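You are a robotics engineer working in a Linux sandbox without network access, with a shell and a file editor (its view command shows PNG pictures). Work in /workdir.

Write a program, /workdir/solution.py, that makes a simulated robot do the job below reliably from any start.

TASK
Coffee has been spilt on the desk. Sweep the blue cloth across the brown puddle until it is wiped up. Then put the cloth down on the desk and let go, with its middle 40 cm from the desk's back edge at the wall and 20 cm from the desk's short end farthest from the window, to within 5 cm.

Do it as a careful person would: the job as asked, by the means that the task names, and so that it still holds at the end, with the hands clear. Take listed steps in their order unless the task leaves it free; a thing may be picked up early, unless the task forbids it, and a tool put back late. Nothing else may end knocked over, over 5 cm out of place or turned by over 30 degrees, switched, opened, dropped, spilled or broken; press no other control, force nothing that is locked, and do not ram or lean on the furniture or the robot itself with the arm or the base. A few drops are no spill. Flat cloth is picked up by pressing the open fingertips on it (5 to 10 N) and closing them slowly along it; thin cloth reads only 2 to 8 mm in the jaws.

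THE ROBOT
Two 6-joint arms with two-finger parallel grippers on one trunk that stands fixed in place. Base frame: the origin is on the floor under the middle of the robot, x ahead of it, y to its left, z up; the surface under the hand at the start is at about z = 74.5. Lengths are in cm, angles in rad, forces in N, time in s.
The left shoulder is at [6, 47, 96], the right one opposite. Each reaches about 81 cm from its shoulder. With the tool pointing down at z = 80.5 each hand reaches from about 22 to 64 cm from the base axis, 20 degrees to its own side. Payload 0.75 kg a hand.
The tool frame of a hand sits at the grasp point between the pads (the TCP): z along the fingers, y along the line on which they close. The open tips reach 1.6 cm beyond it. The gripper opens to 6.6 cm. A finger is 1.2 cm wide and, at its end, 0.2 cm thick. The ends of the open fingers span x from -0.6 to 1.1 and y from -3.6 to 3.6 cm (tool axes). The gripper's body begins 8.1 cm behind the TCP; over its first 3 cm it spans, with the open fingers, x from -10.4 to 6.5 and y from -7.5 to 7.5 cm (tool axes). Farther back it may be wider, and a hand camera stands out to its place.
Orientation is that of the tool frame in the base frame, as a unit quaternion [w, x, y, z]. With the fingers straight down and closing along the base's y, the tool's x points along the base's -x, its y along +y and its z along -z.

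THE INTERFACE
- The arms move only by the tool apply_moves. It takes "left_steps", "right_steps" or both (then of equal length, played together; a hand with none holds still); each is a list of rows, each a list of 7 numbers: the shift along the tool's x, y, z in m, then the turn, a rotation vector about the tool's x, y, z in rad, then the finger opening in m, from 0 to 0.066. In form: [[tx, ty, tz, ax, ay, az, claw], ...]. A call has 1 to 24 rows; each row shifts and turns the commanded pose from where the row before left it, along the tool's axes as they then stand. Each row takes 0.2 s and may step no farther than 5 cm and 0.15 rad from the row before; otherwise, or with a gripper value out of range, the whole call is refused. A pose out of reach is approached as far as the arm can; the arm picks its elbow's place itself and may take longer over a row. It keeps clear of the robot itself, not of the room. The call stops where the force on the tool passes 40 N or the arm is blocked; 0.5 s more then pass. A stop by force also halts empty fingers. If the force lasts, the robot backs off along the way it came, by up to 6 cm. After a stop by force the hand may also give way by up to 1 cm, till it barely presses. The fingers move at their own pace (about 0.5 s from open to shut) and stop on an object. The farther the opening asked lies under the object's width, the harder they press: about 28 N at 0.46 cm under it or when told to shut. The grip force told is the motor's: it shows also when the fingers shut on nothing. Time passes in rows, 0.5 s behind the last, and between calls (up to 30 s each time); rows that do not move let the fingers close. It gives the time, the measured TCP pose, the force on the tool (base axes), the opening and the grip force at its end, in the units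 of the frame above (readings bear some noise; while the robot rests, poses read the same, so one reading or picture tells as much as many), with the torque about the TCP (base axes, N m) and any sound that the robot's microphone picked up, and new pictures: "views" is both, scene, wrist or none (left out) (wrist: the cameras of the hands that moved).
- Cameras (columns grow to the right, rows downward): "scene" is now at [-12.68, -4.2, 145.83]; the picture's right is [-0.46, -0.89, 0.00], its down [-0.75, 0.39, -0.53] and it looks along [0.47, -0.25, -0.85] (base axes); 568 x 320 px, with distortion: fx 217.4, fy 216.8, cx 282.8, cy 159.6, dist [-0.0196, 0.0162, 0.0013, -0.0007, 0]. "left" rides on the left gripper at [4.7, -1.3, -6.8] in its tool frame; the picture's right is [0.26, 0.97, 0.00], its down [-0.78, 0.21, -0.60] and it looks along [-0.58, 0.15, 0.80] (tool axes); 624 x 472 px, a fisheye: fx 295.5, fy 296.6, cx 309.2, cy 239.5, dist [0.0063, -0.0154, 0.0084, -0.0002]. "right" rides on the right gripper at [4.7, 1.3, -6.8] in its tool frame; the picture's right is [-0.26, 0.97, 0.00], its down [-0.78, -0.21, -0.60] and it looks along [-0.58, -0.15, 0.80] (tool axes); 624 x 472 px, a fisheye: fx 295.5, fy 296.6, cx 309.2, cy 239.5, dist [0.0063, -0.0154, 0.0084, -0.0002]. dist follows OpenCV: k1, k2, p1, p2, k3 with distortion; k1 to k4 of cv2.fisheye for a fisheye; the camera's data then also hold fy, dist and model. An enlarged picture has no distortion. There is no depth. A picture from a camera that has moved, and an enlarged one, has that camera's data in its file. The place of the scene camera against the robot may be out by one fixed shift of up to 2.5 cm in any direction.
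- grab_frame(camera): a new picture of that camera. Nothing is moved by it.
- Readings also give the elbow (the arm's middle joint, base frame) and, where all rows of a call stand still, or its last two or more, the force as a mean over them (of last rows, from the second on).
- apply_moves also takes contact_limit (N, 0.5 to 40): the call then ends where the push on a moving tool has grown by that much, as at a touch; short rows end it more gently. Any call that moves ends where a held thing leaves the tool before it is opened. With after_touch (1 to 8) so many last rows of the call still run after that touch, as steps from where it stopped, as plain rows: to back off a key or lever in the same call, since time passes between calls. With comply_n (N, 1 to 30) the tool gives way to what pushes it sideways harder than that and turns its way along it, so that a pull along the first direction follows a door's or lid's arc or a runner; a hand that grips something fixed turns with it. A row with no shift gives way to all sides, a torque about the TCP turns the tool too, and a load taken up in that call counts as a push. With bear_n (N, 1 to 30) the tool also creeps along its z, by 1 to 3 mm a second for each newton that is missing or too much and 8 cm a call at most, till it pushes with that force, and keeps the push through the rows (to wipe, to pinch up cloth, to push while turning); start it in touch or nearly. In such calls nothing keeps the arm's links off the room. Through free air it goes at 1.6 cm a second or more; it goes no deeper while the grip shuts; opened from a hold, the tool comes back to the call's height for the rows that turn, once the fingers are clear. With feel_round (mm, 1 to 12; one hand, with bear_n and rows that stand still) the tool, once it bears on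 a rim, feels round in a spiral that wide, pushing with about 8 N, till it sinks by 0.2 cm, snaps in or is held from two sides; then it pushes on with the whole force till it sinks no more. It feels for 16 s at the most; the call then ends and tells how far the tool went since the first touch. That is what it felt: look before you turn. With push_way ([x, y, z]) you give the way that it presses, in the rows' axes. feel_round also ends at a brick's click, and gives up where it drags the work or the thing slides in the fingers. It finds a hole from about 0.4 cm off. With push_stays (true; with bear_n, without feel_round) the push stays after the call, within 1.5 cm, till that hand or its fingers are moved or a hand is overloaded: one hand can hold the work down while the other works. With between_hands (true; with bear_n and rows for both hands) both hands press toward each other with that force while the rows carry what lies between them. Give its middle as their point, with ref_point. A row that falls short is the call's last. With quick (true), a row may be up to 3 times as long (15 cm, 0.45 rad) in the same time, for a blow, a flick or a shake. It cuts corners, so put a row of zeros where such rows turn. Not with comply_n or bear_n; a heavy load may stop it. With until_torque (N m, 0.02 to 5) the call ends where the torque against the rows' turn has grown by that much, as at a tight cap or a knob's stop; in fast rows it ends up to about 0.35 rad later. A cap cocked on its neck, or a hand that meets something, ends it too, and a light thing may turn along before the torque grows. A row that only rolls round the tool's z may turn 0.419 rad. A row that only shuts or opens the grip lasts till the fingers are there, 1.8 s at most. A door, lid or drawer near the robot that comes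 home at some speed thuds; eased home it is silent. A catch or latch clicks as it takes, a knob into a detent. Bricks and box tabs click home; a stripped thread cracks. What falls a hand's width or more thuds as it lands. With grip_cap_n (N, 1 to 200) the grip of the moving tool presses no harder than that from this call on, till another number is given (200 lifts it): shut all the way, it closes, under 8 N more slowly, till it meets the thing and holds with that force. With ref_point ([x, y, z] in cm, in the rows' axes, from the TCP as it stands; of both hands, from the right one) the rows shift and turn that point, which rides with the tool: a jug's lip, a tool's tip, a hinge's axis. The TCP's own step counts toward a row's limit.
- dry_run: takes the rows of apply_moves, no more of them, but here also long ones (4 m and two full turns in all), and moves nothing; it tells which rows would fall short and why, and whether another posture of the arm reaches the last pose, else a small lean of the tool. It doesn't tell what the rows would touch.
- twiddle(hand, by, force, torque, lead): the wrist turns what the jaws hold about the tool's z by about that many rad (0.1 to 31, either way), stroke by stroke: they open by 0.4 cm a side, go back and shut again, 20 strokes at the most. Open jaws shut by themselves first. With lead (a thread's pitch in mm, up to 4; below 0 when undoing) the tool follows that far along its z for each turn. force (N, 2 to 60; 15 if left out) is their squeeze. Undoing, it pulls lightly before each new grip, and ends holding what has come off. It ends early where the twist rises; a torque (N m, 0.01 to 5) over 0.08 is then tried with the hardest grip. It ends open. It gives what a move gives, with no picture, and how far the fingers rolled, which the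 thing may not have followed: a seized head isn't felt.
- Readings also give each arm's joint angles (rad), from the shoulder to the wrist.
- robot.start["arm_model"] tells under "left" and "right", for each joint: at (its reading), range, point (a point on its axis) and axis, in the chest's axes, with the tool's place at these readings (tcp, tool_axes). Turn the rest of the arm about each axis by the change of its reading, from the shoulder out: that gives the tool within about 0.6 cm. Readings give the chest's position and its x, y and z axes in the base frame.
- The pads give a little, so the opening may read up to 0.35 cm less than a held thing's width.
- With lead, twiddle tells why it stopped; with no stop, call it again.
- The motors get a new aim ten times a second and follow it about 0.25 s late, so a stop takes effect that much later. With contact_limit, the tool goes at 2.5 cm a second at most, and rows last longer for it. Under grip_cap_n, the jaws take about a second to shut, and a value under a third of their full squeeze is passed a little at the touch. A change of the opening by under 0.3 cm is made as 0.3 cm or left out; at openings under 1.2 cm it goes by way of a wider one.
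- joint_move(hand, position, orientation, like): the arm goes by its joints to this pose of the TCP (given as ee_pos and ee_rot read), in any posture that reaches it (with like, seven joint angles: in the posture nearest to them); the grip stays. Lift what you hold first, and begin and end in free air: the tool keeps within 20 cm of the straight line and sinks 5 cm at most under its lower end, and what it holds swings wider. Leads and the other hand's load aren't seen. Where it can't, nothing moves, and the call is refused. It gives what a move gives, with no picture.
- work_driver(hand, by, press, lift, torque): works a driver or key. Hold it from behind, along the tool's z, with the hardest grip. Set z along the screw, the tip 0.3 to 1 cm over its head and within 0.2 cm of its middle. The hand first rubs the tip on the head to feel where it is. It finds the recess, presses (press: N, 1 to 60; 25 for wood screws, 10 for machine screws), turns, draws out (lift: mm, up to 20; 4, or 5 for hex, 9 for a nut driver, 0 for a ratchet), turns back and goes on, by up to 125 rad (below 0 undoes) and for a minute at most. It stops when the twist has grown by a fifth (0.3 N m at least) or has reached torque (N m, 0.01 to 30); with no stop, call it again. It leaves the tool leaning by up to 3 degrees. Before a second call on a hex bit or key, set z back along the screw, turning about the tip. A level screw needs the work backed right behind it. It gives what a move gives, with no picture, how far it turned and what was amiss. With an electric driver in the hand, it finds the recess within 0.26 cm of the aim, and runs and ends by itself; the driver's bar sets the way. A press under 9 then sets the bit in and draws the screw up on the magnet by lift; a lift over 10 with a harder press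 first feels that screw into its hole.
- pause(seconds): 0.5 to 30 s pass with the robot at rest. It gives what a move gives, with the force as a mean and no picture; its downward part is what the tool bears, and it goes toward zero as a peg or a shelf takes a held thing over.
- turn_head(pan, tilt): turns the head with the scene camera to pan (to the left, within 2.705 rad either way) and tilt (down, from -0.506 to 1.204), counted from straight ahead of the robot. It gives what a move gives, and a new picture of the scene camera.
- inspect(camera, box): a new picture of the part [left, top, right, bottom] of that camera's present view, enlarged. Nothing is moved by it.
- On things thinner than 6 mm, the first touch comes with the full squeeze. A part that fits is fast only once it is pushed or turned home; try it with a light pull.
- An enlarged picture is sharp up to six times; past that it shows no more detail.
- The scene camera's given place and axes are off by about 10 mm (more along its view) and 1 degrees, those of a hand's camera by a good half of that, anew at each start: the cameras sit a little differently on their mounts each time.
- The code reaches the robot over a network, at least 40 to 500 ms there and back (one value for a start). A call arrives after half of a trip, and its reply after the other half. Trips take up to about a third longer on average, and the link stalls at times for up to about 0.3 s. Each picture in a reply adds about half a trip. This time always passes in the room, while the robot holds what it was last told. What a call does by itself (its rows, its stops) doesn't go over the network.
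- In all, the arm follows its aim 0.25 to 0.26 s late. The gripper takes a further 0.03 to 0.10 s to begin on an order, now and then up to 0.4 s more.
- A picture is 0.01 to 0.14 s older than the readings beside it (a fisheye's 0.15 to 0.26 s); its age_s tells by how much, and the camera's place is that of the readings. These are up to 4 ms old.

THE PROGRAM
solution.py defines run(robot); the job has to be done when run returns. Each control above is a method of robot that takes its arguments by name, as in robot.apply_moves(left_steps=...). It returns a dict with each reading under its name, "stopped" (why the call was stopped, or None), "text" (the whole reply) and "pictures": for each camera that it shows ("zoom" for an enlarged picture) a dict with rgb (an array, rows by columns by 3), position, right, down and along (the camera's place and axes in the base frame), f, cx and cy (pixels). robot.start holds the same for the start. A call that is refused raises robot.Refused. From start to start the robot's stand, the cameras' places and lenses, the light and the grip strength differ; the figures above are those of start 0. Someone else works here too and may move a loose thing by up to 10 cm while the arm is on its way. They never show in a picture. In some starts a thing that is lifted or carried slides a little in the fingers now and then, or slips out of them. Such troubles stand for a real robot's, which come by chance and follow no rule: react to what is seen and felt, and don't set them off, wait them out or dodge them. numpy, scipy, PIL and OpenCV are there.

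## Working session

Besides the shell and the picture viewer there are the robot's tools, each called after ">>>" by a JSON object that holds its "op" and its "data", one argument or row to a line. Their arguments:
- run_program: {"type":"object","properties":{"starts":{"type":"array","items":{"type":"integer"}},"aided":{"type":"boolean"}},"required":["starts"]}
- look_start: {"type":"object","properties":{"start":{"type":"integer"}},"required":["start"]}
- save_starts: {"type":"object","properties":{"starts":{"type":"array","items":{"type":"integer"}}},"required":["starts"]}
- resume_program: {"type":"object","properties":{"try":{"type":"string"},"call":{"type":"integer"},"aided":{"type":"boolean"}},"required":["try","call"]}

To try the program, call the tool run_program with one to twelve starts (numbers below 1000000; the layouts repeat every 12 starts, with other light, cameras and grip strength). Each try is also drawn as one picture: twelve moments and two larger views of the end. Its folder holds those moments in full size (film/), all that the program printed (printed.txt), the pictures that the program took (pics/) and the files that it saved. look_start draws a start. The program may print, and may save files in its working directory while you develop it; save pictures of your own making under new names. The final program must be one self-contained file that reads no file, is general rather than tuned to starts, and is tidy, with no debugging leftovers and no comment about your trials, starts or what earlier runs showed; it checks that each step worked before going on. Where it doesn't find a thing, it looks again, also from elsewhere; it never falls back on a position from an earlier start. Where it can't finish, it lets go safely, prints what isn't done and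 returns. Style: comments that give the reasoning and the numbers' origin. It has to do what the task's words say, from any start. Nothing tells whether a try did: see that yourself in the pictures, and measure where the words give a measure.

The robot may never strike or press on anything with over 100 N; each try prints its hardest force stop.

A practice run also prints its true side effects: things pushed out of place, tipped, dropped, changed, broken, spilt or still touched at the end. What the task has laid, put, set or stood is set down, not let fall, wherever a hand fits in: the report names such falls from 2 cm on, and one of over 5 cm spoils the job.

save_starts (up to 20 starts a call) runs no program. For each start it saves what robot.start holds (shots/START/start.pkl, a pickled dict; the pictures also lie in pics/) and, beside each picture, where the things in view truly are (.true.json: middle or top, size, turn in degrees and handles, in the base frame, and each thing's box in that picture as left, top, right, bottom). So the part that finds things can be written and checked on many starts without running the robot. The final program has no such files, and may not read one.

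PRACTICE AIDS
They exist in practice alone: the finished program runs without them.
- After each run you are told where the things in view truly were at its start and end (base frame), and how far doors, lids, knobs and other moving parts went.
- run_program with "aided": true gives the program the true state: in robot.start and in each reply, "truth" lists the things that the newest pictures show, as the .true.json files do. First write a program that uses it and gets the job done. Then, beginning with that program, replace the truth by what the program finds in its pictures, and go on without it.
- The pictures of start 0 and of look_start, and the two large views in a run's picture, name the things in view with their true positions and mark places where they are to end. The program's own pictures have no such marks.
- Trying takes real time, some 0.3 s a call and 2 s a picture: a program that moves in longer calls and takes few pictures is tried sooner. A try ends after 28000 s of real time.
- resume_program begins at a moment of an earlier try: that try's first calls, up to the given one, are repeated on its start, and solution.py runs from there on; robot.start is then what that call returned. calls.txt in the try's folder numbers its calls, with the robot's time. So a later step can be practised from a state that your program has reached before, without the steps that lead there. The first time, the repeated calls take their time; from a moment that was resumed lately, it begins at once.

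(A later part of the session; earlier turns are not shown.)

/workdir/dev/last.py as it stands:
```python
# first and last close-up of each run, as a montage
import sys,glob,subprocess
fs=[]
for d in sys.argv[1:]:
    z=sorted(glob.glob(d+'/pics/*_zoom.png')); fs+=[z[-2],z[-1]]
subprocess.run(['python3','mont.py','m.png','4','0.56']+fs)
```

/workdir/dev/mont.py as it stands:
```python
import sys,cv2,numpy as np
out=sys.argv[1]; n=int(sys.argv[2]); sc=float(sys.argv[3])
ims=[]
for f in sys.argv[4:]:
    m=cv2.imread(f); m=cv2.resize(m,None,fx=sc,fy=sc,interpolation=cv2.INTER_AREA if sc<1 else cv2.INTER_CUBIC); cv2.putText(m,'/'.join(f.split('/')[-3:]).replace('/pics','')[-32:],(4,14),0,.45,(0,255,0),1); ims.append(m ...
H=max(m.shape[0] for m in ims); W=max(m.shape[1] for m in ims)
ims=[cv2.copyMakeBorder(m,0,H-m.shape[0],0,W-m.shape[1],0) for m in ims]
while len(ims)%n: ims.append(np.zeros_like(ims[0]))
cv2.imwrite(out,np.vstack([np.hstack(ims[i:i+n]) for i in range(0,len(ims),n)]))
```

>>> {"op": "run_program", "data": {
  "starts": [19],
  "aided": true
}}

```text
start 19: the program ran to its end; ended at 33 s after 27 calls; force stops 0; side effects: none; picture: runs/012_start19/film.png
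truly, at the start (base frame, cm): cleaning cloth middle [40.3, 14.8, 74.6], its own corners [[28.4, 22.9, 74.6], [32.0, 3.5, 74.6], [51.5, 7.0, 74.6], [48.0, 26.4, 74.6]], 100% lying open; desk end top [60.0, -3.5, 74.5], turned -90.0 degrees; paint brush middle [27.0, -31.0, 75.3], turned -82.0 degrees; pliers middle [49.7, -26.7, 75.3], turned -28.0 degrees; lid middle [37.5, -39.0, 85.3], turned -80.0 degrees; alcohol bottle middle [37.5, -39.0, 80.1], turned -80.0 degrees
truly, at the end (base frame, cm): cleaning cloth middle [40.3, 14.8, 74.6], its own corners [[28.4, 22.9, 74.6], [32.0, 3.5, 74.6], [51.5, 7.0, 74.6], [48.0, 26.4, 74.6]], 100% lying open; desk end top [60.0, -3.5, 74.5], turned -90.0 degrees; lid middle [37.5, -39.0, 85.3], turned -80.0 degrees; alcohol bottle middle [37.5, -39.0, 80.1], turned -80.0 degrees; glass beaker middle [33.0, -49.5, 80.0], turned -90.0 degrees; spare power valve middle [28.0, -58.0, 81.7], turned -90.0 degrees; paint brush middle [27.0, -31.0, 75.3], turned -82.0 degrees; valve tester switch middle [41.4, -60.0, 82.3], turned to -12.0 degrees (shut -12.0, open 12.0); spare rectifier valve middle [28.0, -64.0, 81.5], turned -90.0 degrees; valve type knob middle [41.1, -68.0, 82.9], turned to -0.0 degrees (shut -50.0, open 100.0); steel parts dish middle [51.0, -46.0, 76.6], turned -90.0 degrees; pliers middle [49.7, -26.7, 75.3], turned -28.0 degrees; valve rack middle [26.5, -70.0, 75.6], turned -90.0 degrees; spare preamp valve middle [28.5, -75.5, 79.8], turned -90.0 degrees; glass fuse middle [23.7, -74.0, 77.9], turned -90.0 degrees; valve tester middle [47.0, -70.5, 78.2], turned -90.0 degrees
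truly, parts that move: valve tester switch turns from -12 (shut) to 12 (open) degrees: -12 at the start, -12 to -12 on the way, -12 at the end; valve type knob turns from -50 (shut) to 100 (open) degrees: -0 at the start, -0 to -0 on the way, -0 at the end
CASE 19 ('blind', 4)
Giving up: the cloth can't be seen.
Not done: the coffee is not seen to be wiped up.
Not done: the cloth is not seen to lie at its place.
```

```bash
cd /workdir; cp dev/main.py solution.py; python3 -c "import solution" && md5sum solution.py
```

```text
ade9a097d83b3f90e9da83920b116850  solution.py
```

>>> {"op": "run_program", "data": {
  "starts": [120,1021,2342,30411,47008,5165,60222,71107,8804,90873,310042,777779]
}}

```text
start 120: the program ran to its end; ended at 170 s after 75 calls; force stops 0; side effects: none; picture: runs/013_start120/film.png
truly, at the start (base frame, cm): cleaning cloth middle [35.3, 4.8, 74.6], its own corners [[23.4, 12.9, 74.6], [26.9, -6.5, 74.6], [46.5, -3.0, 74.6], [43.0, 16.4, 74.6]], 100% lying open; desk end top [55.0, -13.5, 74.5], turned -90.0 degrees; pliers middle [44.7, -36.7, 75.3], turned -28.0 degrees; lid middle [32.5, -49.0, 85.3], turned -80.0 degrees; alcohol bottle middle [32.5, -49.0, 80.1], turned -80.0 degrees; paint brush middle [22.0, -41.0, 75.3], turned -82.0 degrees; open valve carton middle [64.4, -41.4, 81.0], turned -79.0 degrees; torch middle [72.0, -27.0, 76.7], turned -69.0 degrees; open valve carton middle [62.4, -49.1, 81.0], turned -104.0 degrees; steel parts dish middle [46.0, -56.0, 76.6], turned -90.0 degrees; flat screwdriver middle [80.0, -10.0, 76.0], turned 0.0 degrees; glass beaker middle [28.0, -59.5, 80.0], turned -90.0 degrees; old capacitor middle [60.3, -56.0, 75.4], turned -95.0 degrees
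truly, at the end (base frame, cm): cleaning cloth middle [54.0, 4.1, 75.4], its own corners [[49.4, 13.8, 74.6], [45.9, 4.9, 74.6], [53.8, 1.7, 74.6], [60.5, 7.3, 74.6]], 41% lying open; desk end top [55.0, -13.5, 74.5], turned -90.0 degrees; lid middle [32.5, -49.0, 85.3], turned -80.0 degrees; alcohol bottle middle [32.5, -49.0, 80.1], turned -80.0 degrees; paint brush middle [22.0, -41.0, 75.3], turned -82.0 degrees; glass beaker middle [28.0, -59.5, 80.0], turned -90.0 degrees; pliers middle [44.7, -36.7, 75.3], turned -28.0 degrees; spare power valve middle [23.0, -68.0, 81.7], turned -90.0 degrees; steel parts dish middle [46.0, -56.0, 76.6], turned -90.0 degrees; valve tester switch middle [36.4, -70.0, 82.3], turned to -12.0 degrees (shut -12.0, open 12.0); spare rectifier valve middle [23.0, -74.0, 81.5], turned -90.0 degrees; open valve carton middle [62.4, -49.1, 81.0], turned -104.0 degrees; valve type knob middle [36.1, -78.0, 82.9], turned to -0.0 degrees (shut -50.0, open 100.0); open valve carton middle [64.4, -41.4, 81.0], turned -79.0 degrees; old capacitor middle [60.3, -56.0, 75.4], turned -95.0 degrees
truly, parts that move: valve tester switch turns from -12 (shut) to 12 (open) degrees: -12 at the start, -12 to -12 on the way, -12 at the end; valve type knob turns from -50 (shut) to 100 (open) degrees: -0 at the start, -0 to -0 on the way, -0 at the end
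Wiping with the right hand.
Moving the cloth by 22.0 cm with the left hand.
Done: no coffee is seen, and the cloth is 1.2 cm from its place.

start 1021: the program ran to its end; ended at 173 s after 75 calls; force stops 0; side effects: none; picture: runs/013_start1021/film.png
truly, at the start (base frame, cm): cleaning cloth middle [40.3, 14.8, 74.6], its own corners [[28.4, 22.9, 74.6], [32.0, 3.5, 74.6], [51.5, 7.0, 74.6], [48.0, 26.4, 74.6]], 100% lying open; desk end top [60.0, -3.5, 74.5], turned -90.0 degrees; lid middle [37.5, -39.0, 85.3], turned -80.0 degrees; paint brush middle [27.0, -31.0, 75.3], turned -82.0 degrees; pliers middle [49.7, -26.7, 75.3], turned -28.0 degrees; alcohol bottle middle [37.5, -39.0, 80.1], turned -80.0 degrees; glass beaker middle [33.0, -49.5, 80.0], turned -90.0 degrees
truly, at the end (base frame, cm): cleaning cloth middle [62.9, 15.9, 75.3], its own corners [[52.6, 12.5, 74.6], [65.5, 9.0, 74.8], [70.8, 13.1, 74.6], [58.1, 22.0, 74.6]], 44% lying open; desk end top [60.0, -3.5, 74.5], turned -90.0 degrees; lid middle [37.5, -39.0, 85.3], turned -80.0 degrees; alcohol bottle middle [37.5, -39.0, 80.1], turned -80.0 degrees; glass beaker middle [33.0, -49.5, 80.0], turned -90.0 degrees; spare power valve middle [28.0, -58.0, 81.7], turned -90.0 degrees; valve tester switch middle [41.4, -60.0, 82.3], turned to -12.0 degrees (shut -12.0, open 12.0); paint brush middle [27.0, -31.0, 75.3], turned -82.0 degrees; spare rectifier valve middle [28.0, -64.0, 81.5], turned -90.0 degrees; valve type knob middle [41.1, -68.0, 82.9], turned to -0.0 degrees (shut -50.0, open 100.0); steel parts dish middle [51.0, -46.0, 76.6], turned -90.0 degrees; pliers middle [49.7, -26.7, 75.3], turned -28.0 degrees; valve rack middle [26.5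, -70.0, 75.6], turned -90.0 degrees; spare preamp valve middle [28.5, -75.5, 79.8], turned -90.0 degrees; glass fuse middle [23.7, -74.0, 77.9], turned -90.0 degrees; valve tester middle [47.0, -70.5, 78.2], turned -90.0 degrees
truly, parts that move: valve tester switch turns from -12 (shut) to 12 (open) degrees: -12 at the start, -12 to -12 on the way, -12 at the end; valve type knob turns from -50 (shut) to 100 (open) degrees: -0 at the start, -0 to -0 on the way, -0 at the end
Wiping with the right hand.
Moving the cloth by 28.4 cm with the left hand.
Done: no coffee is seen, and the cloth is 1.0 cm from its place.

start 2342: the program ran to its end; ended at 178 s after 73 calls; force stops 0; side effects: none; picture: runs/013_start2342/film.png
truly, at the start (base frame, cm): cleaning cloth middle [40.3, 9.8, 74.6], its own corners [[28.4, 17.9, 74.6], [31.9, -1.5, 74.6], [51.5, 2.0, 74.6], [48.0, 21.4, 74.6]], 100% lying open; desk end top [60.0, -8.5, 74.5], turned -90.0 degrees; pliers middle [49.7, -31.7, 75.3], turned -28.0 degrees; lid middle [37.5, -44.0, 85.3], turned -80.0 degrees; paint brush middle [27.0, -36.0, 75.3], turned -82.0 degrees; alcohol bottle middle [37.5, -44.0, 80.1], turned -80.0 degrees; open valve carton middle [69.4, -36.4, 81.0], turned -79.0 degrees; steel parts dish middle [51.0, -51.0, 76.6], turned -90.0 degrees; glass beaker middle [33.0, -54.5, 80.0], turned -90.0 degrees; open valve carton middle [67.4, -44.1, 81.0], turned -104.0 degrees; torch middle [77.0, -22.0, 76.7], turned -69.0 degrees
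truly, at the end (base frame, cm): cleaning cloth middle [62.1, 11.2, 75.3], its own corners [[51.8, 10.8, 74.6], [61.4, 2.6, 74.6], [71.6, 7.9, 74.6], [58.6, 18.3, 74.6]], 47% lying open; desk end top [60.0, -8.5, 74.5], turned -90.0 degrees; lid middle [37.5, -44.0, 85.3], turned -80.0 degrees; alcohol bottle middle [37.5, -44.0, 80.1], turned -80.0 degrees; glass beaker middle [33.0, -54.5, 80.0], turned -90.0 degrees; paint brush middle [27.0, -36.0, 75.3], turned -82.0 degrees; spare power valve middle [28.0, -63.0, 81.7], turned -90.0 degrees; valve tester switch middle [41.4, -65.0, 82.3], turned to -12.0 degrees (shut -12.0, open 12.0); spare rectifier valve middle [28.0, -69.0, 81.5], turned -90.0 degrees; pliers middle [49.7, -31.7, 75.3], turned -28.0 degrees; steel parts dish middle [51.0, -51.0, 76.6], turned -90.0 degrees; valve type knob middle [41.1, -73.0, 82.9], turned to -0.0 degrees (shut -50.0, open 100.0); valve rack middle [26.5, -75.0, 75.6], turned -90.0 degrees
truly, parts that move: valve tester switch turns from -12 (shut) to 12 (open) degrees: -12 at the start, -12 to -12 on the way, -12 at the end; valve type knob turns from -50 (shut) to 100 (open) degrees: -0 at the start, -0 to -0 on the way, -0 at the end
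Wiping with the right hand.
Moving the cloth by 30.8 cm with the left hand.
Done: no coffee is seen, and the cloth is 0.7 cm from its place.

start 30411: the program ran to its end; ended at 170 s after 71 calls; force stops 0; side effects: none; picture: runs/013_start30411/film.png
truly, at the start (base frame, cm): cleaning cloth middle [35.3, 4.8, 74.6], its own corners [[23.4, 12.9, 74.6], [26.9, -6.5, 74.6], [46.5, -3.0, 74.6], [43.0, 16.4, 74.6]], 100% lying open; desk end top [55.0, -13.5, 74.5], turned -90.0 degrees; pliers middle [44.7, -36.7, 75.3], turned -28.0 degrees; lid middle [32.5, -49.0, 85.3], turned -80.0 degrees; paint brush middle [22.0, -41.0, 75.3], turned -82.0 degrees; alcohol bottle middle [32.5, -49.0, 80.1], turned -80.0 degrees; open valve carton middle [64.4, -41.4, 81.0], turned -79.0 degrees; torch middle [72.0, -27.0, 76.7], turned -69.0 degrees; open valve carton middle [62.4, -49.1, 81.0], turned -104.0 degrees
truly, at the end (base frame, cm): cleaning cloth middle [56.8, 4.2, 75.2], its own corners [[47.1, 10.0, 74.6], [53.8, -3.8, 74.6], [58.0, -2.8, 75.0], [63.7, 11.6, 74.6]], 53% lying open; desk end top [55.0, -13.5, 74.5], turned -90.0 degrees; lid middle [32.5, -49.0, 85.3], turned -80.0 degrees; alcohol bottle middle [32.5, -49.0, 80.1], turned -80.0 degrees; paint brush middle [22.0, -41.0, 75.3], turned -82.0 degrees; glass beaker middle [28.0, -59.5, 80.0], turned -90.0 degrees; pliers middle [44.7, -36.7, 75.3], turned -28.0 degrees; spare power valve middle [23.0, -68.0, 81.7], turned -90.0 degrees; steel parts dish middle [46.0, -56.0, 76.6], turned -90.0 degrees; valve tester switch middle [36.4, -70.0, 82.3], turned to -12.0 degrees (shut -12.0, open 12.0); spare rectifier valve middle [23.0, -74.0, 81.5], turned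 -90.0 degrees; open valve carton middle [62.4, -49.1, 81.0], turned -104.0 degrees; valve type knob middle [36.1, -78.0, 82.9], turned to -0.0 degrees (shut -50.0, open 100.0); open valve carton middle [64.4, -41.4, 81.0], turned -79.0 degrees; old capacitor middle [60.3, -56.0, 75.4], turned -95.0 degrees
truly, parts that move: valve tester switch turns from -12 (shut) to 12 (open) degrees: -12 at the start, -12 to -12 on the way, -12 at the end; valve type knob turns from -50 (shut) to 100 (open) degrees: -0 at the start, -0 to -0 on the way, -0 at the end
Wiping with the right hand.
Moving the cloth by 24.0 cm with the left hand.
Done: no coffee is seen, and the cloth is 0.3 cm from its place.

start 47008: the program ran to its end; ended at 145 s after 73 calls; force stops 0; side effects: none; picture: runs/013_start47008/film.png
truly, at the start (base frame, cm): cleaning cloth middle [40.3, 14.8, 74.6], its own corners [[28.4, 22.9, 74.6], [31.9, 3.5, 74.6], [51.5, 7.0, 74.6], [48.0, 26.4, 74.6]], 100% lying open; desk end top [60.0, -3.5, 74.5], turned -90.0 degrees; pliers middle [49.7, -26.7, 75.3], turned -28.0 degrees; lid middle [37.5, -39.0, 85.3], turned -80.0 degrees; paint brush middle [27.0, -31.0, 75.3], turned -82.0 degrees; alcohol bottle middle [37.5, -39.0, 80.1], turned -80.0 degrees; open valve carton middle [69.4, -31.4, 81.0], turned -79.0 degrees; steel parts dish middle [51.0, -46.0, 76.6], turned -90.0 degrees; torch middle [77.0, -17.0, 76.7], turned -69.0 degrees; open valve carton middle [67.4, -39.1, 81.0], turned -104.0 degrees; glass beaker middle [33.0, -49.5, 80.0], turned -90.0 degrees; parts bin middle [86.0, 21.0, 80.7], turned -86.0 degrees
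truly, at the end (base frame, cm): cleaning cloth middle [59.5, 15.5, 75.4], its own corners [[49.3, 15.1, 74.6], [54.1, 8.9, 75.2], [66.2, 13.7, 74.6], [58.5, 25.1, 74.6]], 47% lying open; desk end top [60.0, -3.5, 74.5], turned -90.0 degrees; lid middle [37.5, -39.0, 85.3], turned -80.0 degrees; alcohol bottle middle [37.5, -39.0, 80.1], turned -80.0 degrees; glass beaker middle [33.0, -49.5, 80.0], turned -90.0 degrees; spare power valve middle [28.0, -58.0, 81.7], turned -90.0 degrees; valve tester switch middle [41.4, -60.0, 82.3], turned to -12.0 degrees (shut -12.0, open 12.0); paint brush middle [27.0, -31.0, 75.3], turned -82.0 degrees; spare rectifier valve middle [28.0, -64.0, 81.5], turned -90.0 degrees; valve type knob middle [41.1, -68.0, 82.9], turned to -0.0 degrees (shut -50.0, open 100.0); steel parts dish middle [51.0, -46.0, 76.6], turned -90.0 degrees; pliers middle [49.7, -26.7, 75.3], turned -28.0 degrees; valve rack middle [26.5, -70.0, 75.6], turned -90.0 degrees; spare preamp valve middle [28.5, -75.5, 79.8], turned -90.0 degrees; glass fuse middle [23.7, -74.0, 77.9], turned -90.0 degrees; valve tester middle [47.0, -70.5, 78.2], turned -90.0 degrees
truly, parts that move: valve tester switch turns from -12 (shut) to 12 (open) degrees: -12 at the start, -12 to -12 on the way, -12 at the end; valve type knob turns from -50 (shut) to 100 (open) degrees: -0 at the start, -0 to -0 on the way, -0 at the end
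Wiping with the right hand.
Moving the cloth by 24.1 cm with the left hand.
Done: no coffee is seen, and the cloth is 1.8 cm from its place.

start 5165: the program ran to its end; ended at 177 s after 74 calls; force stops 0; side effects: none; picture: runs/013_start5165/film.png
truly, at the start (base frame, cm): cleaning cloth middle [40.3, 9.8, 74.6], its own corners [[28.4, 17.9, 74.6], [31.9, -1.5, 74.6], [51.5, 2.0, 74.6], [48.0, 21.4, 74.6]], 100% lying open; desk end top [60.0, -8.5, 74.5], turned -90.0 degrees; pliers middle [49.7, -31.7, 75.3], turned -28.0 degrees; paint brush middle [27.0, -36.0, 75.3], turned -82.0 degrees; lid middle [37.5, -44.0, 85.3], turned -80.0 degrees; alcohol bottle middle [37.5, -44.0, 80.1], turned -80.0 degrees
truly, at the end (base frame, cm): cleaning cloth middle [61.2, 11.4, 75.4], its own corners [[52.0, 8.2, 74.6], [60.9, 1.7, 74.6], [67.8, 7.0, 74.6], [56.8, 18.2, 74.6]], 46% lying open; desk end top [60.0, -8.5, 74.5], turned -90.0 degrees; lid middle [37.5, -44.0, 85.3], turned -80.0 degrees; alcohol bottle middle [37.5, -44.0, 80.1], turned -80.0 degrees; glass beaker middle [33.0, -54.5, 80.0], turned -90.0 degrees; paint brush middle [27.0, -36.0, 75.3], turned -82.0 degrees; spare power valve middle [28.0, -63.0, 81.7], turned -90.0 degrees; valve tester switch middle [41.4, -65.0, 82.3], turned to -12.0 degrees (shut -12.0, open 12.0); spare rectifier valve middle [28.0, -69.0, 81.5], turned -90.0 degrees; pliers middle [49.7, -31.7, 75.3], turned -28.0 degrees; steel parts dish middle [51.0, -51.0, 76.6], turned -90.0 degrees; valve type knob middle [41.1, -73.0, 82.9], turned to -0.0 degrees (shut -50.0, open 100.0); valve rack middle [26.5, -75.0, 75.6], turned -90.0 degrees
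truly, parts that move: valve tester switch turns from -12 (shut) to 12 (open) degrees: -12 at the start, -12 to -12 on the way, -12 at the end; valve type knob turns from -50 (shut) to 100 (open) degrees: -0 at the start, -0 to -0 on the way, -0 at the end
Wiping with the right hand.
Moving the cloth by 29.5 cm with the left hand.
Done: no coffee is seen, and the cloth is 1.4 cm from its place.

start 60222: the program ran to its end; ended at 156 s after 73 calls; force stops 0; side effects: none; picture: runs/013_start60222/film.png
truly, at the start (base frame, cm): cleaning cloth middle [35.3, 4.8, 74.6], its own corners [[23.4, 12.9, 74.6], [26.9, -6.5, 74.6], [46.5, -3.0, 74.6], [43.0, 16.4, 74.6]], 100% lying open; desk end top [55.0, -13.5, 74.5], turned -90.0 degrees; pliers middle [44.7, -36.7, 75.3], turned -28.0 degrees; lid middle [32.5, -49.0, 85.3], turned -80.0 degrees; alcohol bottle middle [32.5, -49.0, 80.1], turned -80.0 degrees; paint brush middle [22.0, -41.0, 75.3], turned -82.0 degrees; open valve carton middle [64.4, -41.4, 81.0], turned -79.0 degrees; torch middle [72.0, -27.0, 76.7], turned -69.0 degrees; open valve carton middle [62.4, -49.1, 81.0], turned -104.0 degrees; steel parts dish middle [46.0, -56.0, 76.6], turned -90.0 degrees; glass beaker middle [28.0, -59.5, 80.0], turned -90.0 degrees; old capacitor middle [60.3, -56.0, 75.4], turned -95.0 degrees; flat screwdriver middle [80.0, -10.0, 76.0], turned 0.0 degrees
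truly, at the end (base frame, cm): cleaning cloth middle [54.5, 4.2, 75.3], its own corners [[48.4, 13.3, 74.6], [45.6, 5.5, 75.2], [52.6, -2.9, 74.7], [64.0, 9.2, 74.6]], 52% lying open; desk end top [55.0, -13.5, 74.5], turned -90.0 degrees; lid middle [32.5, -49.0, 85.3], turned -80.0 degrees; alcohol bottle middle [32.5, -49.0, 80.1], turned -80.0 degrees; paint brush middle [22.0, -41.0, 75.3], turned -82.0 degrees; glass beaker middle [28.0, -59.5, 80.0], turned -90.0 degrees; pliers middle [44.7, -36.7, 75.3], turned -28.0 degrees; spare power valve middle [23.0, -68.0, 81.7], turned -90.0 degrees; steel parts dish middle [46.0, -56.0, 76.6], turned -90.0 degrees; valve tester switch middle [36.4, -70.0, 82.3], turned to -12.0 degrees (shut -12.0, open 12.0); spare rectifier valve middle [23.0, -74.0, 81.5], turned -90.0 degrees; open valve carton middle [62.4, -49.1, 81.0], turned -104.0 degrees; valve type knob middle [36.1, -78.0, 82.9], turned to -0.0 degrees (shut -50.0, open 100.0); open valve carton middle [64.4, -41.4, 81.0], turned -79.0 degrees; old capacitor middle [60.3, -56.0, 75.4], turned -95.0 degrees
truly, parts that move: valve tester switch turns from -12 (shut) to 12 (open) degrees: -12 at the start, -12 to -12 on the way, -12 at the end; valve type knob turns from -50 (shut) to 100 (open) degrees: -0 at the start, -0 to -0 on the way, -0 at the end
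Wiping with the right hand.
Moving the cloth by 22.7 cm with the left hand.
Done: no coffee is seen, and the cloth is 0.8 cm from its place.

start 71107: the program ran to its end; ended at 169 s after 75 calls; force stops 0; side effects: none; picture: runs/013_start71107/film.png
truly, at the start (base frame, cm): cleaning cloth middle [40.3, 14.8, 74.6], its own corners [[28.4, 22.9, 74.6], [32.0, 3.5, 74.6], [51.5, 7.0, 74.6], [48.0, 26.4, 74.6]], 100% lying open; desk end top [60.0, -3.5, 74.5], turned -90.0 degrees; paint brush middle [27.0, -31.0, 75.3], turned -82.0 degrees; lid middle [37.5, -39.0, 85.3], turned -80.0 degrees; pliers middle [49.7, -26.7, 75.3], turned -28.0 degrees; alcohol bottle middle [37.5, -39.0, 80.1], turned -80.0 degrees
truly, at the end (base frame, cm): cleaning cloth middle [59.4, 14.4, 75.4], its own corners [[49.5, 17.5, 74.6], [53.2, 9.3, 74.7], [67.0, 10.2, 74.6], [59.2, 21.8, 74.6]], 40% lying open; desk end top [60.0, -3.5, 74.5], turned -90.0 degrees; lid middle [37.5, -39.0, 85.3], turned -80.0 degrees; alcohol bottle middle [37.5, -39.0, 80.1], turned -80.0 degrees; glass beaker middle [33.0, -49.5, 80.0], turned -90.0 degrees; spare power valve middle [28.0, -58.0, 81.7], turned -90.0 degrees; valve tester switch middle [41.4, -60.0, 82.3], turned to -12.0 degrees (shut -12.0, open 12.0); paint brush middle [27.0, -31.0, 75.3], turned -82.0 degrees; spare rectifier valve middle [28.0, -64.0, 81.5], turned -90.0 degrees; valve type knob middle [41.1, -68.0, 82.9], turned to -0.0 degrees (shut -50.0, open 100.0); steel parts dish middle [51.0, -46.0, 76.6], turned -90.0 degrees; pliers middle [49.7, -26.7, 75.3], turned -28.0 degrees; valve rack middle [26.5, -70.0, 75.6], turned -90.0 degrees; spare preamp valve middle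 [28.5, -75.5, 79.8], turned -90.0 degrees; glass fuse middle [23.7, -74.0, 77.9], turned -90.0 degrees; valve tester middle [47.0, -70.5, 78.2], turned -90.0 degrees
truly, parts that move: valve tester switch turns from -12 (shut) to 12 (open) degrees: -12 at the start, -12 to -12 on the way, -12 at the end; valve type knob turns from -50 (shut) to 100 (open) degrees: -0 at the start, -0 to -0 on the way, -0 at the end
Wiping with the right hand.
Moving the cloth by 28.3 cm with the left hand.
Done: no coffee is seen, and the cloth is 1.6 cm from its place.

start 8804: the program ran to its end; ended at 161 s after 75 calls; force stops 0; side effects: none; picture: runs/013_start8804/film.png
truly, at the start (base frame, cm): cleaning cloth middle [40.3, 9.8, 74.6], its own corners [[28.4, 17.9, 74.6], [31.9, -1.5, 74.6], [51.5, 2.0, 74.6], [48.0, 21.4, 74.6]], 100% lying open; desk end top [60.0, -8.5, 74.5], turned -90.0 degrees; paint brush middle [27.0, -36.0, 75.3], turned -82.0 degrees; lid middle [37.5, -44.0, 85.3], turned -80.0 degrees; pliers middle [49.7, -31.7, 75.3], turned -28.0 degrees; alcohol bottle middle [37.5, -44.0, 80.1], turned -80.0 degrees
truly, at the end (base frame, cm): cleaning cloth middle [60.8, 11.8, 75.3], its own corners [[51.3, 12.9, 74.6], [57.2, 3.3, 74.6], [69.6, 7.1, 74.6], [57.5, 19.1, 74.6]], 48% lying open; desk end top [60.0, -8.5, 74.5], turned -90.0 degrees; lid middle [37.5, -44.0, 85.3], turned -80.0 degrees; alcohol bottle middle [37.5, -44.0, 80.1], turned -80.0 degrees; glass beaker middle [33.0, -54.5, 80.0], turned -90.0 degrees; paint brush middle [27.0, -36.0, 75.3], turned -82.0 degrees; spare power valve middle [28.0, -63.0, 81.7], turned -90.0 degrees; valve tester switch middle [41.4, -65.0, 82.3], turned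 to -12.0 degrees (shut -12.0, open 12.0); spare rectifier valve middle [28.0, -69.0, 81.5], turned -90.0 degrees; pliers middle [49.7, -31.7, 75.3], turned -28.0 degrees; steel parts dish middle [51.0, -51.0, 76.6], turned -90.0 degrees; valve type knob middle [41.1, -73.0, 82.9], turned to -0.0 degrees (shut -50.0, open 100.0); valve rack middle [26.5, -75.0, 75.6], turned -90.0 degrees
truly, parts that move: valve tester switch turns from -12 (shut) to 12 (open) degrees: -12 at the start, -12 to -12 on the way, -12 at the end; valve type knob turns from -50 (shut) to 100 (open) degrees: -0 at the start, -0 to -0 on the way, -0 at the end
Wiping with the right hand.
Moving the cloth by 29.0 cm with the left hand.
Done: no coffee is seen, and the cloth is 1.7 cm from its place.

start 90873: the program ran to its end; ended at 169 s after 72 calls; force stops 0; side effects: none; picture: runs/013_start90873/film.png
truly, at the start (base frame, cm): cleaning cloth middle [35.3, 4.8, 74.6], its own corners [[23.4, 12.9, 74.6], [26.9, -6.5, 74.6], [46.5, -3.0, 74.6], [43.0, 16.4, 74.6]], 100% lying open; desk end top [55.0, -13.5, 74.5], turned -90.0 degrees; pliers middle [44.7, -36.7, 75.3], turned -28.0 degrees; lid middle [32.5, -49.0, 85.3], turned -80.0 degrees; paint brush middle [22.0, -41.0, 75.3], turned -82.0 degrees; alcohol bottle middle [32.5, -49.0, 80.1], turned -80.0 degrees
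truly, at the end (base frame, cm): cleaning cloth middle [54.8, 5.6, 75.3], its own corners [[47.2, 12.3, 74.6], [48.9, 0.3, 74.6], [57.6, -3.2, 74.6], [57.6, 14.0, 74.6]], 47% lying open; desk end top [55.0, -13.5, 74.5], turned -90.0 degrees; lid middle [32.5, -49.0, 85.3], turned -80.0 degrees; alcohol bottle middle [32.5, -49.0, 80.1], turned -80.0 degrees; paint brush middle [22.0, -41.0, 75.3], turned -82.0 degrees; glass beaker middle [28.0, -59.5, 80.0], turned -90.0 degrees; pliers middle [44.7, -36.7, 75.3], turned -28.0 degrees; spare power valve middle [23.0, -68.0, 81.7], turned -90.0 degrees; steel parts dish middle [46.0, -56.0, 76.6], turned -90.0 degrees; valve tester switch middle [36.4, -70.0, 82.3], turned to -12.0 degrees (shut -12.0, open 12.0); spare rectifier valve middle [23.0, -74.0, 81.5], turned -90.0 degrees; open valve carton middle [62.4, -49.1, 81.0], turned -104.0 degrees; valve type knob middle [36.1, -78.0, 82.9], turned to -0.0 degrees (shut -50.0, open 100.0); open valve carton middle [64.4, -41.4, 81.0], turned -79.0 degrees; old capacitor middle [60.3, -56.0, 75.4], turned -95.0 degrees
truly, parts that move: valve tester switch turns from -12 (shut) to 12 (open) degrees: -12 at the start, -12 to -12 on the way, -12 at the end; valve type knob turns from -50 (shut) to 100 (open) degrees: -0 at the start, -0 to -0 on the way, -0 at the end
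Wiping with the right hand.
Moving the cloth by 21.8 cm with the left hand.
Done: no coffee is seen, and the cloth is 1.6 cm from its place.

start 310042: the program ran to its end; ended at 171 s after 76 calls; force stops 0; side effects: none; picture: runs/013_start310042/film.png
truly, at the start (base frame, cm): cleaning cloth middle [40.3, 14.8, 74.6], its own corners [[28.4, 22.9, 74.6], [31.9, 3.5, 74.6], [51.5, 7.0, 74.6], [48.0, 26.4, 74.6]], 100% lying open; desk end top [60.0, -3.5, 74.5], turned -90.0 degrees; paint brush middle [27.0, -31.0, 75.3], turned -82.0 degrees; pliers middle [49.7, -26.7, 75.3], turned -28.0 degrees; lid middle [37.5, -39.0, 85.3], turned -80.0 degrees; alcohol bottle middle [37.5, -39.0, 80.1], turned -80.0 degrees
truly, at the end (base frame, cm): cleaning cloth middle [59.9, 15.4, 75.2], its own corners [[49.7, 14.5, 74.6], [55.5, 7.2, 74.6], [64.5, 9.5, 74.6], [58.9, 24.8, 74.6]], 50% lying open; desk end top [60.0, -3.5, 74.5], turned -90.0 degrees; lid middle [37.5, -39.0, 85.3], turned -80.0 degrees; alcohol bottle middle [37.5, -39.0, 80.1], turned -80.0 degrees; glass beaker middle [33.0, -49.5, 80.0], turned -90.0 degrees; spare power valve middle [28.0, -58.0, 81.7], turned -90.0 degrees; paint brush middle [27.0, -31.0, 75.3], turned -82.0 degrees; spare rectifier valve middle [28.0, -64.0, 81.5], turned -90.0 degrees; valve type knob middle [41.1, -68.0, 82.9], turned to -0.0 degrees (shut -50.0, open 100.0); steel parts dish middle [51.0, -46.0, 76.6], turned -90.0 degrees; pliers middle [49.7, -26.7, 75.3], turned -28.0 degrees; valve rack middle [26.5, -70.0, 75.6], turned -90.0 degrees; spare preamp valve middle [28.5, -75.5, 79.8], turned -90.0 degrees; glass fuse middle [23.7, -74.0, 77.9], turned -90.0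 degrees; valve tester middle [47.0, -70.5, 78.2], turned -90.0 degrees
truly, parts that move: valve type knob turns from -50 (shut) to 100 (open) degrees: -0 at the start, -0 to -0 on the way, -0 at the end; valve tester switch turns from -12 (shut) to 12 (open) degrees: -12 at the start, -12 to -12 on the way, -12 at the end
Wiping with the right hand.
Moving the cloth by 25.3 cm with the left hand.
Done: no coffee is seen, and the cloth is 1.9 cm from its place.

start 777779: the program ran to its end; ended at 164 s after 73 calls; force stops 0; side effects: none; picture: runs/013_start777779/film.png
truly, at the start (base frame, cm): cleaning cloth middle [40.3, 9.8, 74.6], its own corners [[28.4, 17.9, 74.6], [31.9, -1.5, 74.6], [51.5, 2.0, 74.6], [48.0, 21.4, 74.6]], 100% lying open; desk end top [60.0, -8.5, 74.5], turned -90.0 degrees; pliers middle [49.7, -31.7, 75.3], turned -28.0 degrees; lid middle [37.5, -44.0, 85.3], turned -80.0 degrees; paint brush middle [27.0, -36.0, 75.3], turned -82.0 degrees; alcohol bottle middle [37.5, -44.0, 80.1], turned -80.0 degrees; open valve carton middle [69.4, -36.4, 81.0], turned -79.0 degrees; torch middle [77.0, -22.0, 76.7], turned -69.0 degrees; steel parts dish middle [51.0, -51.0, 76.6], turned -90.0 degrees; open valve carton middle [67.4, -44.1, 81.0], turned -104.0 degrees; parts bin middle [86.0, 16.0, 80.7], turned -86.0 degrees; glass beaker middle [33.0, -54.5, 80.0], turned -90.0 degrees
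truly, at the end (base frame, cm): cleaning cloth middle [60.0, 9.8, 75.6], its own corners [[51.5, 7.7, 74.6], [56.9, 1.5, 74.6], [70.6, 8.4, 75.0], [59.3, 18.4, 74.6]], 41% lying open; desk end top [60.0, -8.5, 74.5], turned -90.0 degrees; lid middle [37.5, -44.0, 85.3], turned -80.0 degrees; alcohol bottle middle [37.5, -44.0, 80.1], turned -80.0 degrees; glass beaker middle [33.0, -54.5, 80.0], turned -90.0 degrees; paint brush middle [27.0, -36.0, 75.3], turned -82.0 degrees; spare power valve middle [28.0, -63.0, 81.7], turned -90.0 degrees; valve tester switch middle [41.4, -65.0, 82.3], turned to -12.0 degrees (shut -12.0, open 12.0); spare rectifier valve middle [28.0, -69.0, 81.5], turned -90.0 degrees; pliers middle [49.7, -31.7, 75.3], turned -28.0 degrees; steel parts dish middle [51.0, -51.0, 76.6], turned -90.0 degrees; valve type knob middle [41.1, -73.0, 82.9], turned to -0.0 degrees (shut -50.0, open 100.0); valve rack middle [26.5, -75.0, 75.6], turned -90.0 degrees
truly, parts that move: valve tester switch turns from -12 (shut) to 12 (open) degrees: -12 at the start, -12 to -12 on the way, -12 at the end; valve type knob turns from -50 (shut) to 100 (open) degrees: -0 at the start, -0 to -0 on the way, -0 at the end
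Wiping with the right hand.
Moving the cloth by 27.3 cm with the left hand.
Done: no coffee is seen, and the cloth is 0.5 cm from its place.
```

```bash
cd /workdir/dev; python3 last.py ../runs/013_start*; python3 - <<'E'
import numpy as np
T={120:(54.0,4.1),1021:(62.9,15.9),2342:(62.1,11.2),30411:(56.8,4.2),47008:(59.5,15.5),5165:(61.2,11.4),60222:(54.5,4.2),71107:(59.4,14.4),8804:(60.8,11.8),90873:(54.8,5.6),310042:(59.9,15.4),777779:(60.0,9.8)}
G=[(56,5),(61,15),(61,10)]
print({k:round(float(np.linalg.norm(np.subtract(v,G[k%3]))),1) for k,v in T.items()})
E
cmp main.py ../solution.py && echo same; awk 'length>100' ../solution.py | wc -l
```

```text
{120: 2.2, 1021: 2.1, 2342: 1.6, 30411: 1.1, 47008: 1.6, 5165: 1.4, 60222: 1.7, 71107: 1.7, 8804: 1.8, 90873: 1.3, 310042: 1.2, 777779: 1.0}
same
0
```

View /workdir/dev/m.png

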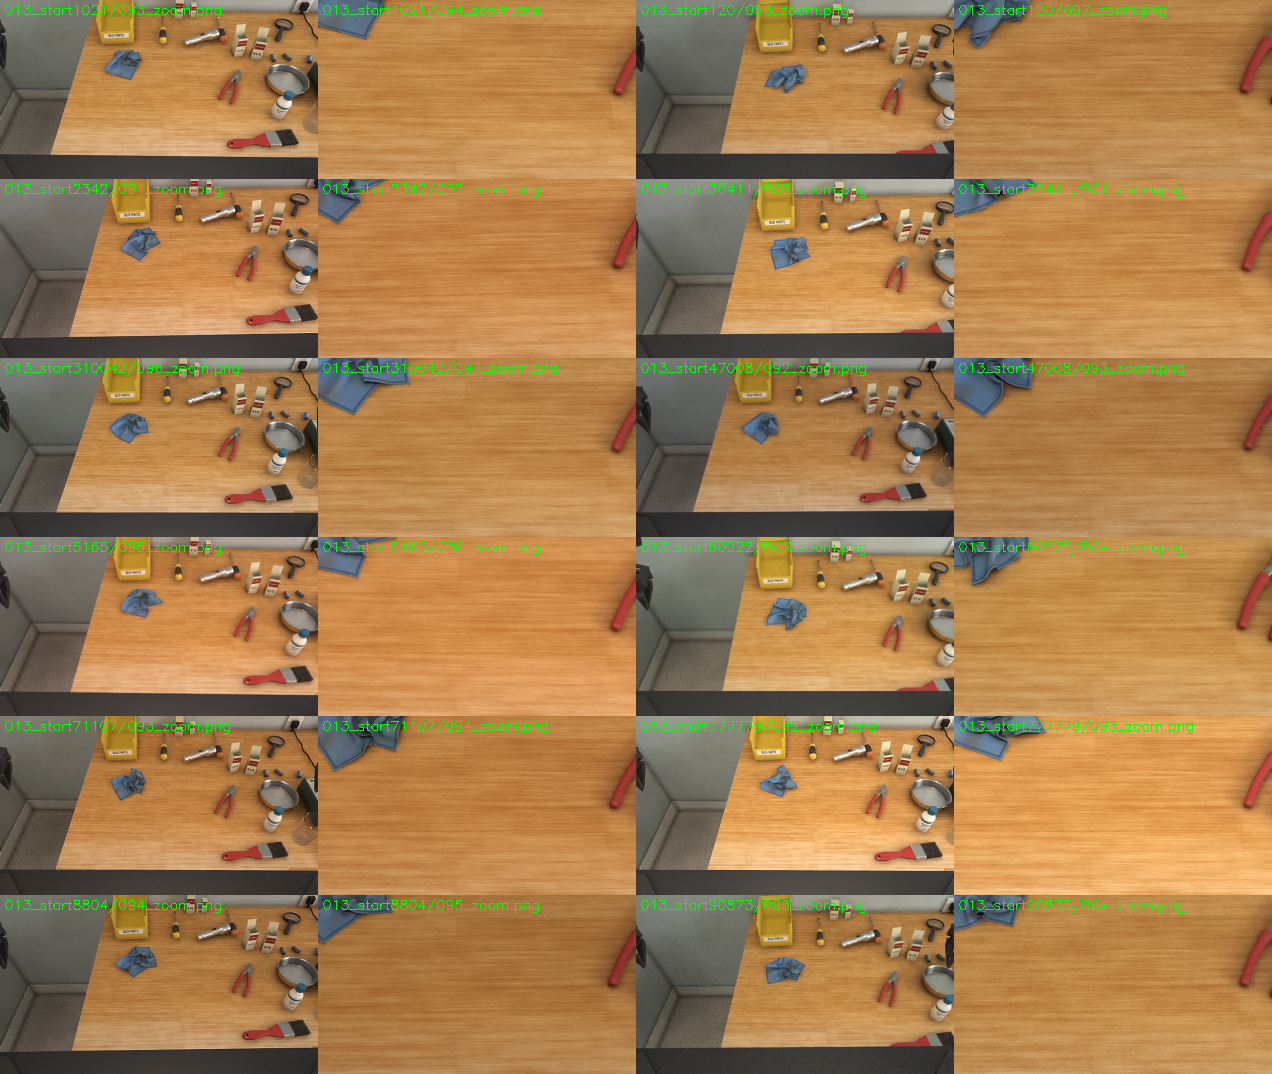

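View /workdir/runs/013_start1021/film.png

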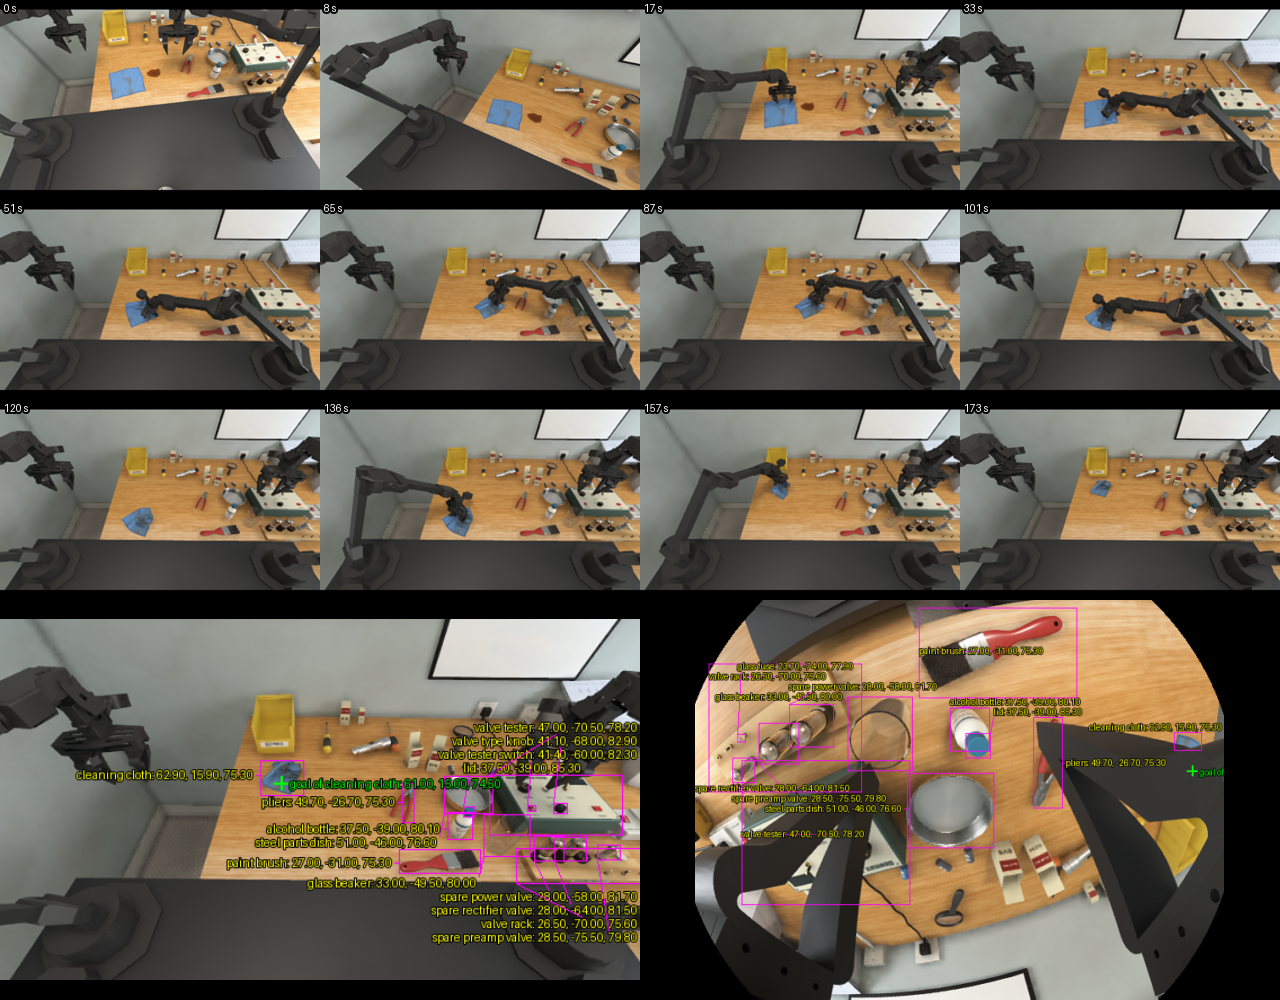

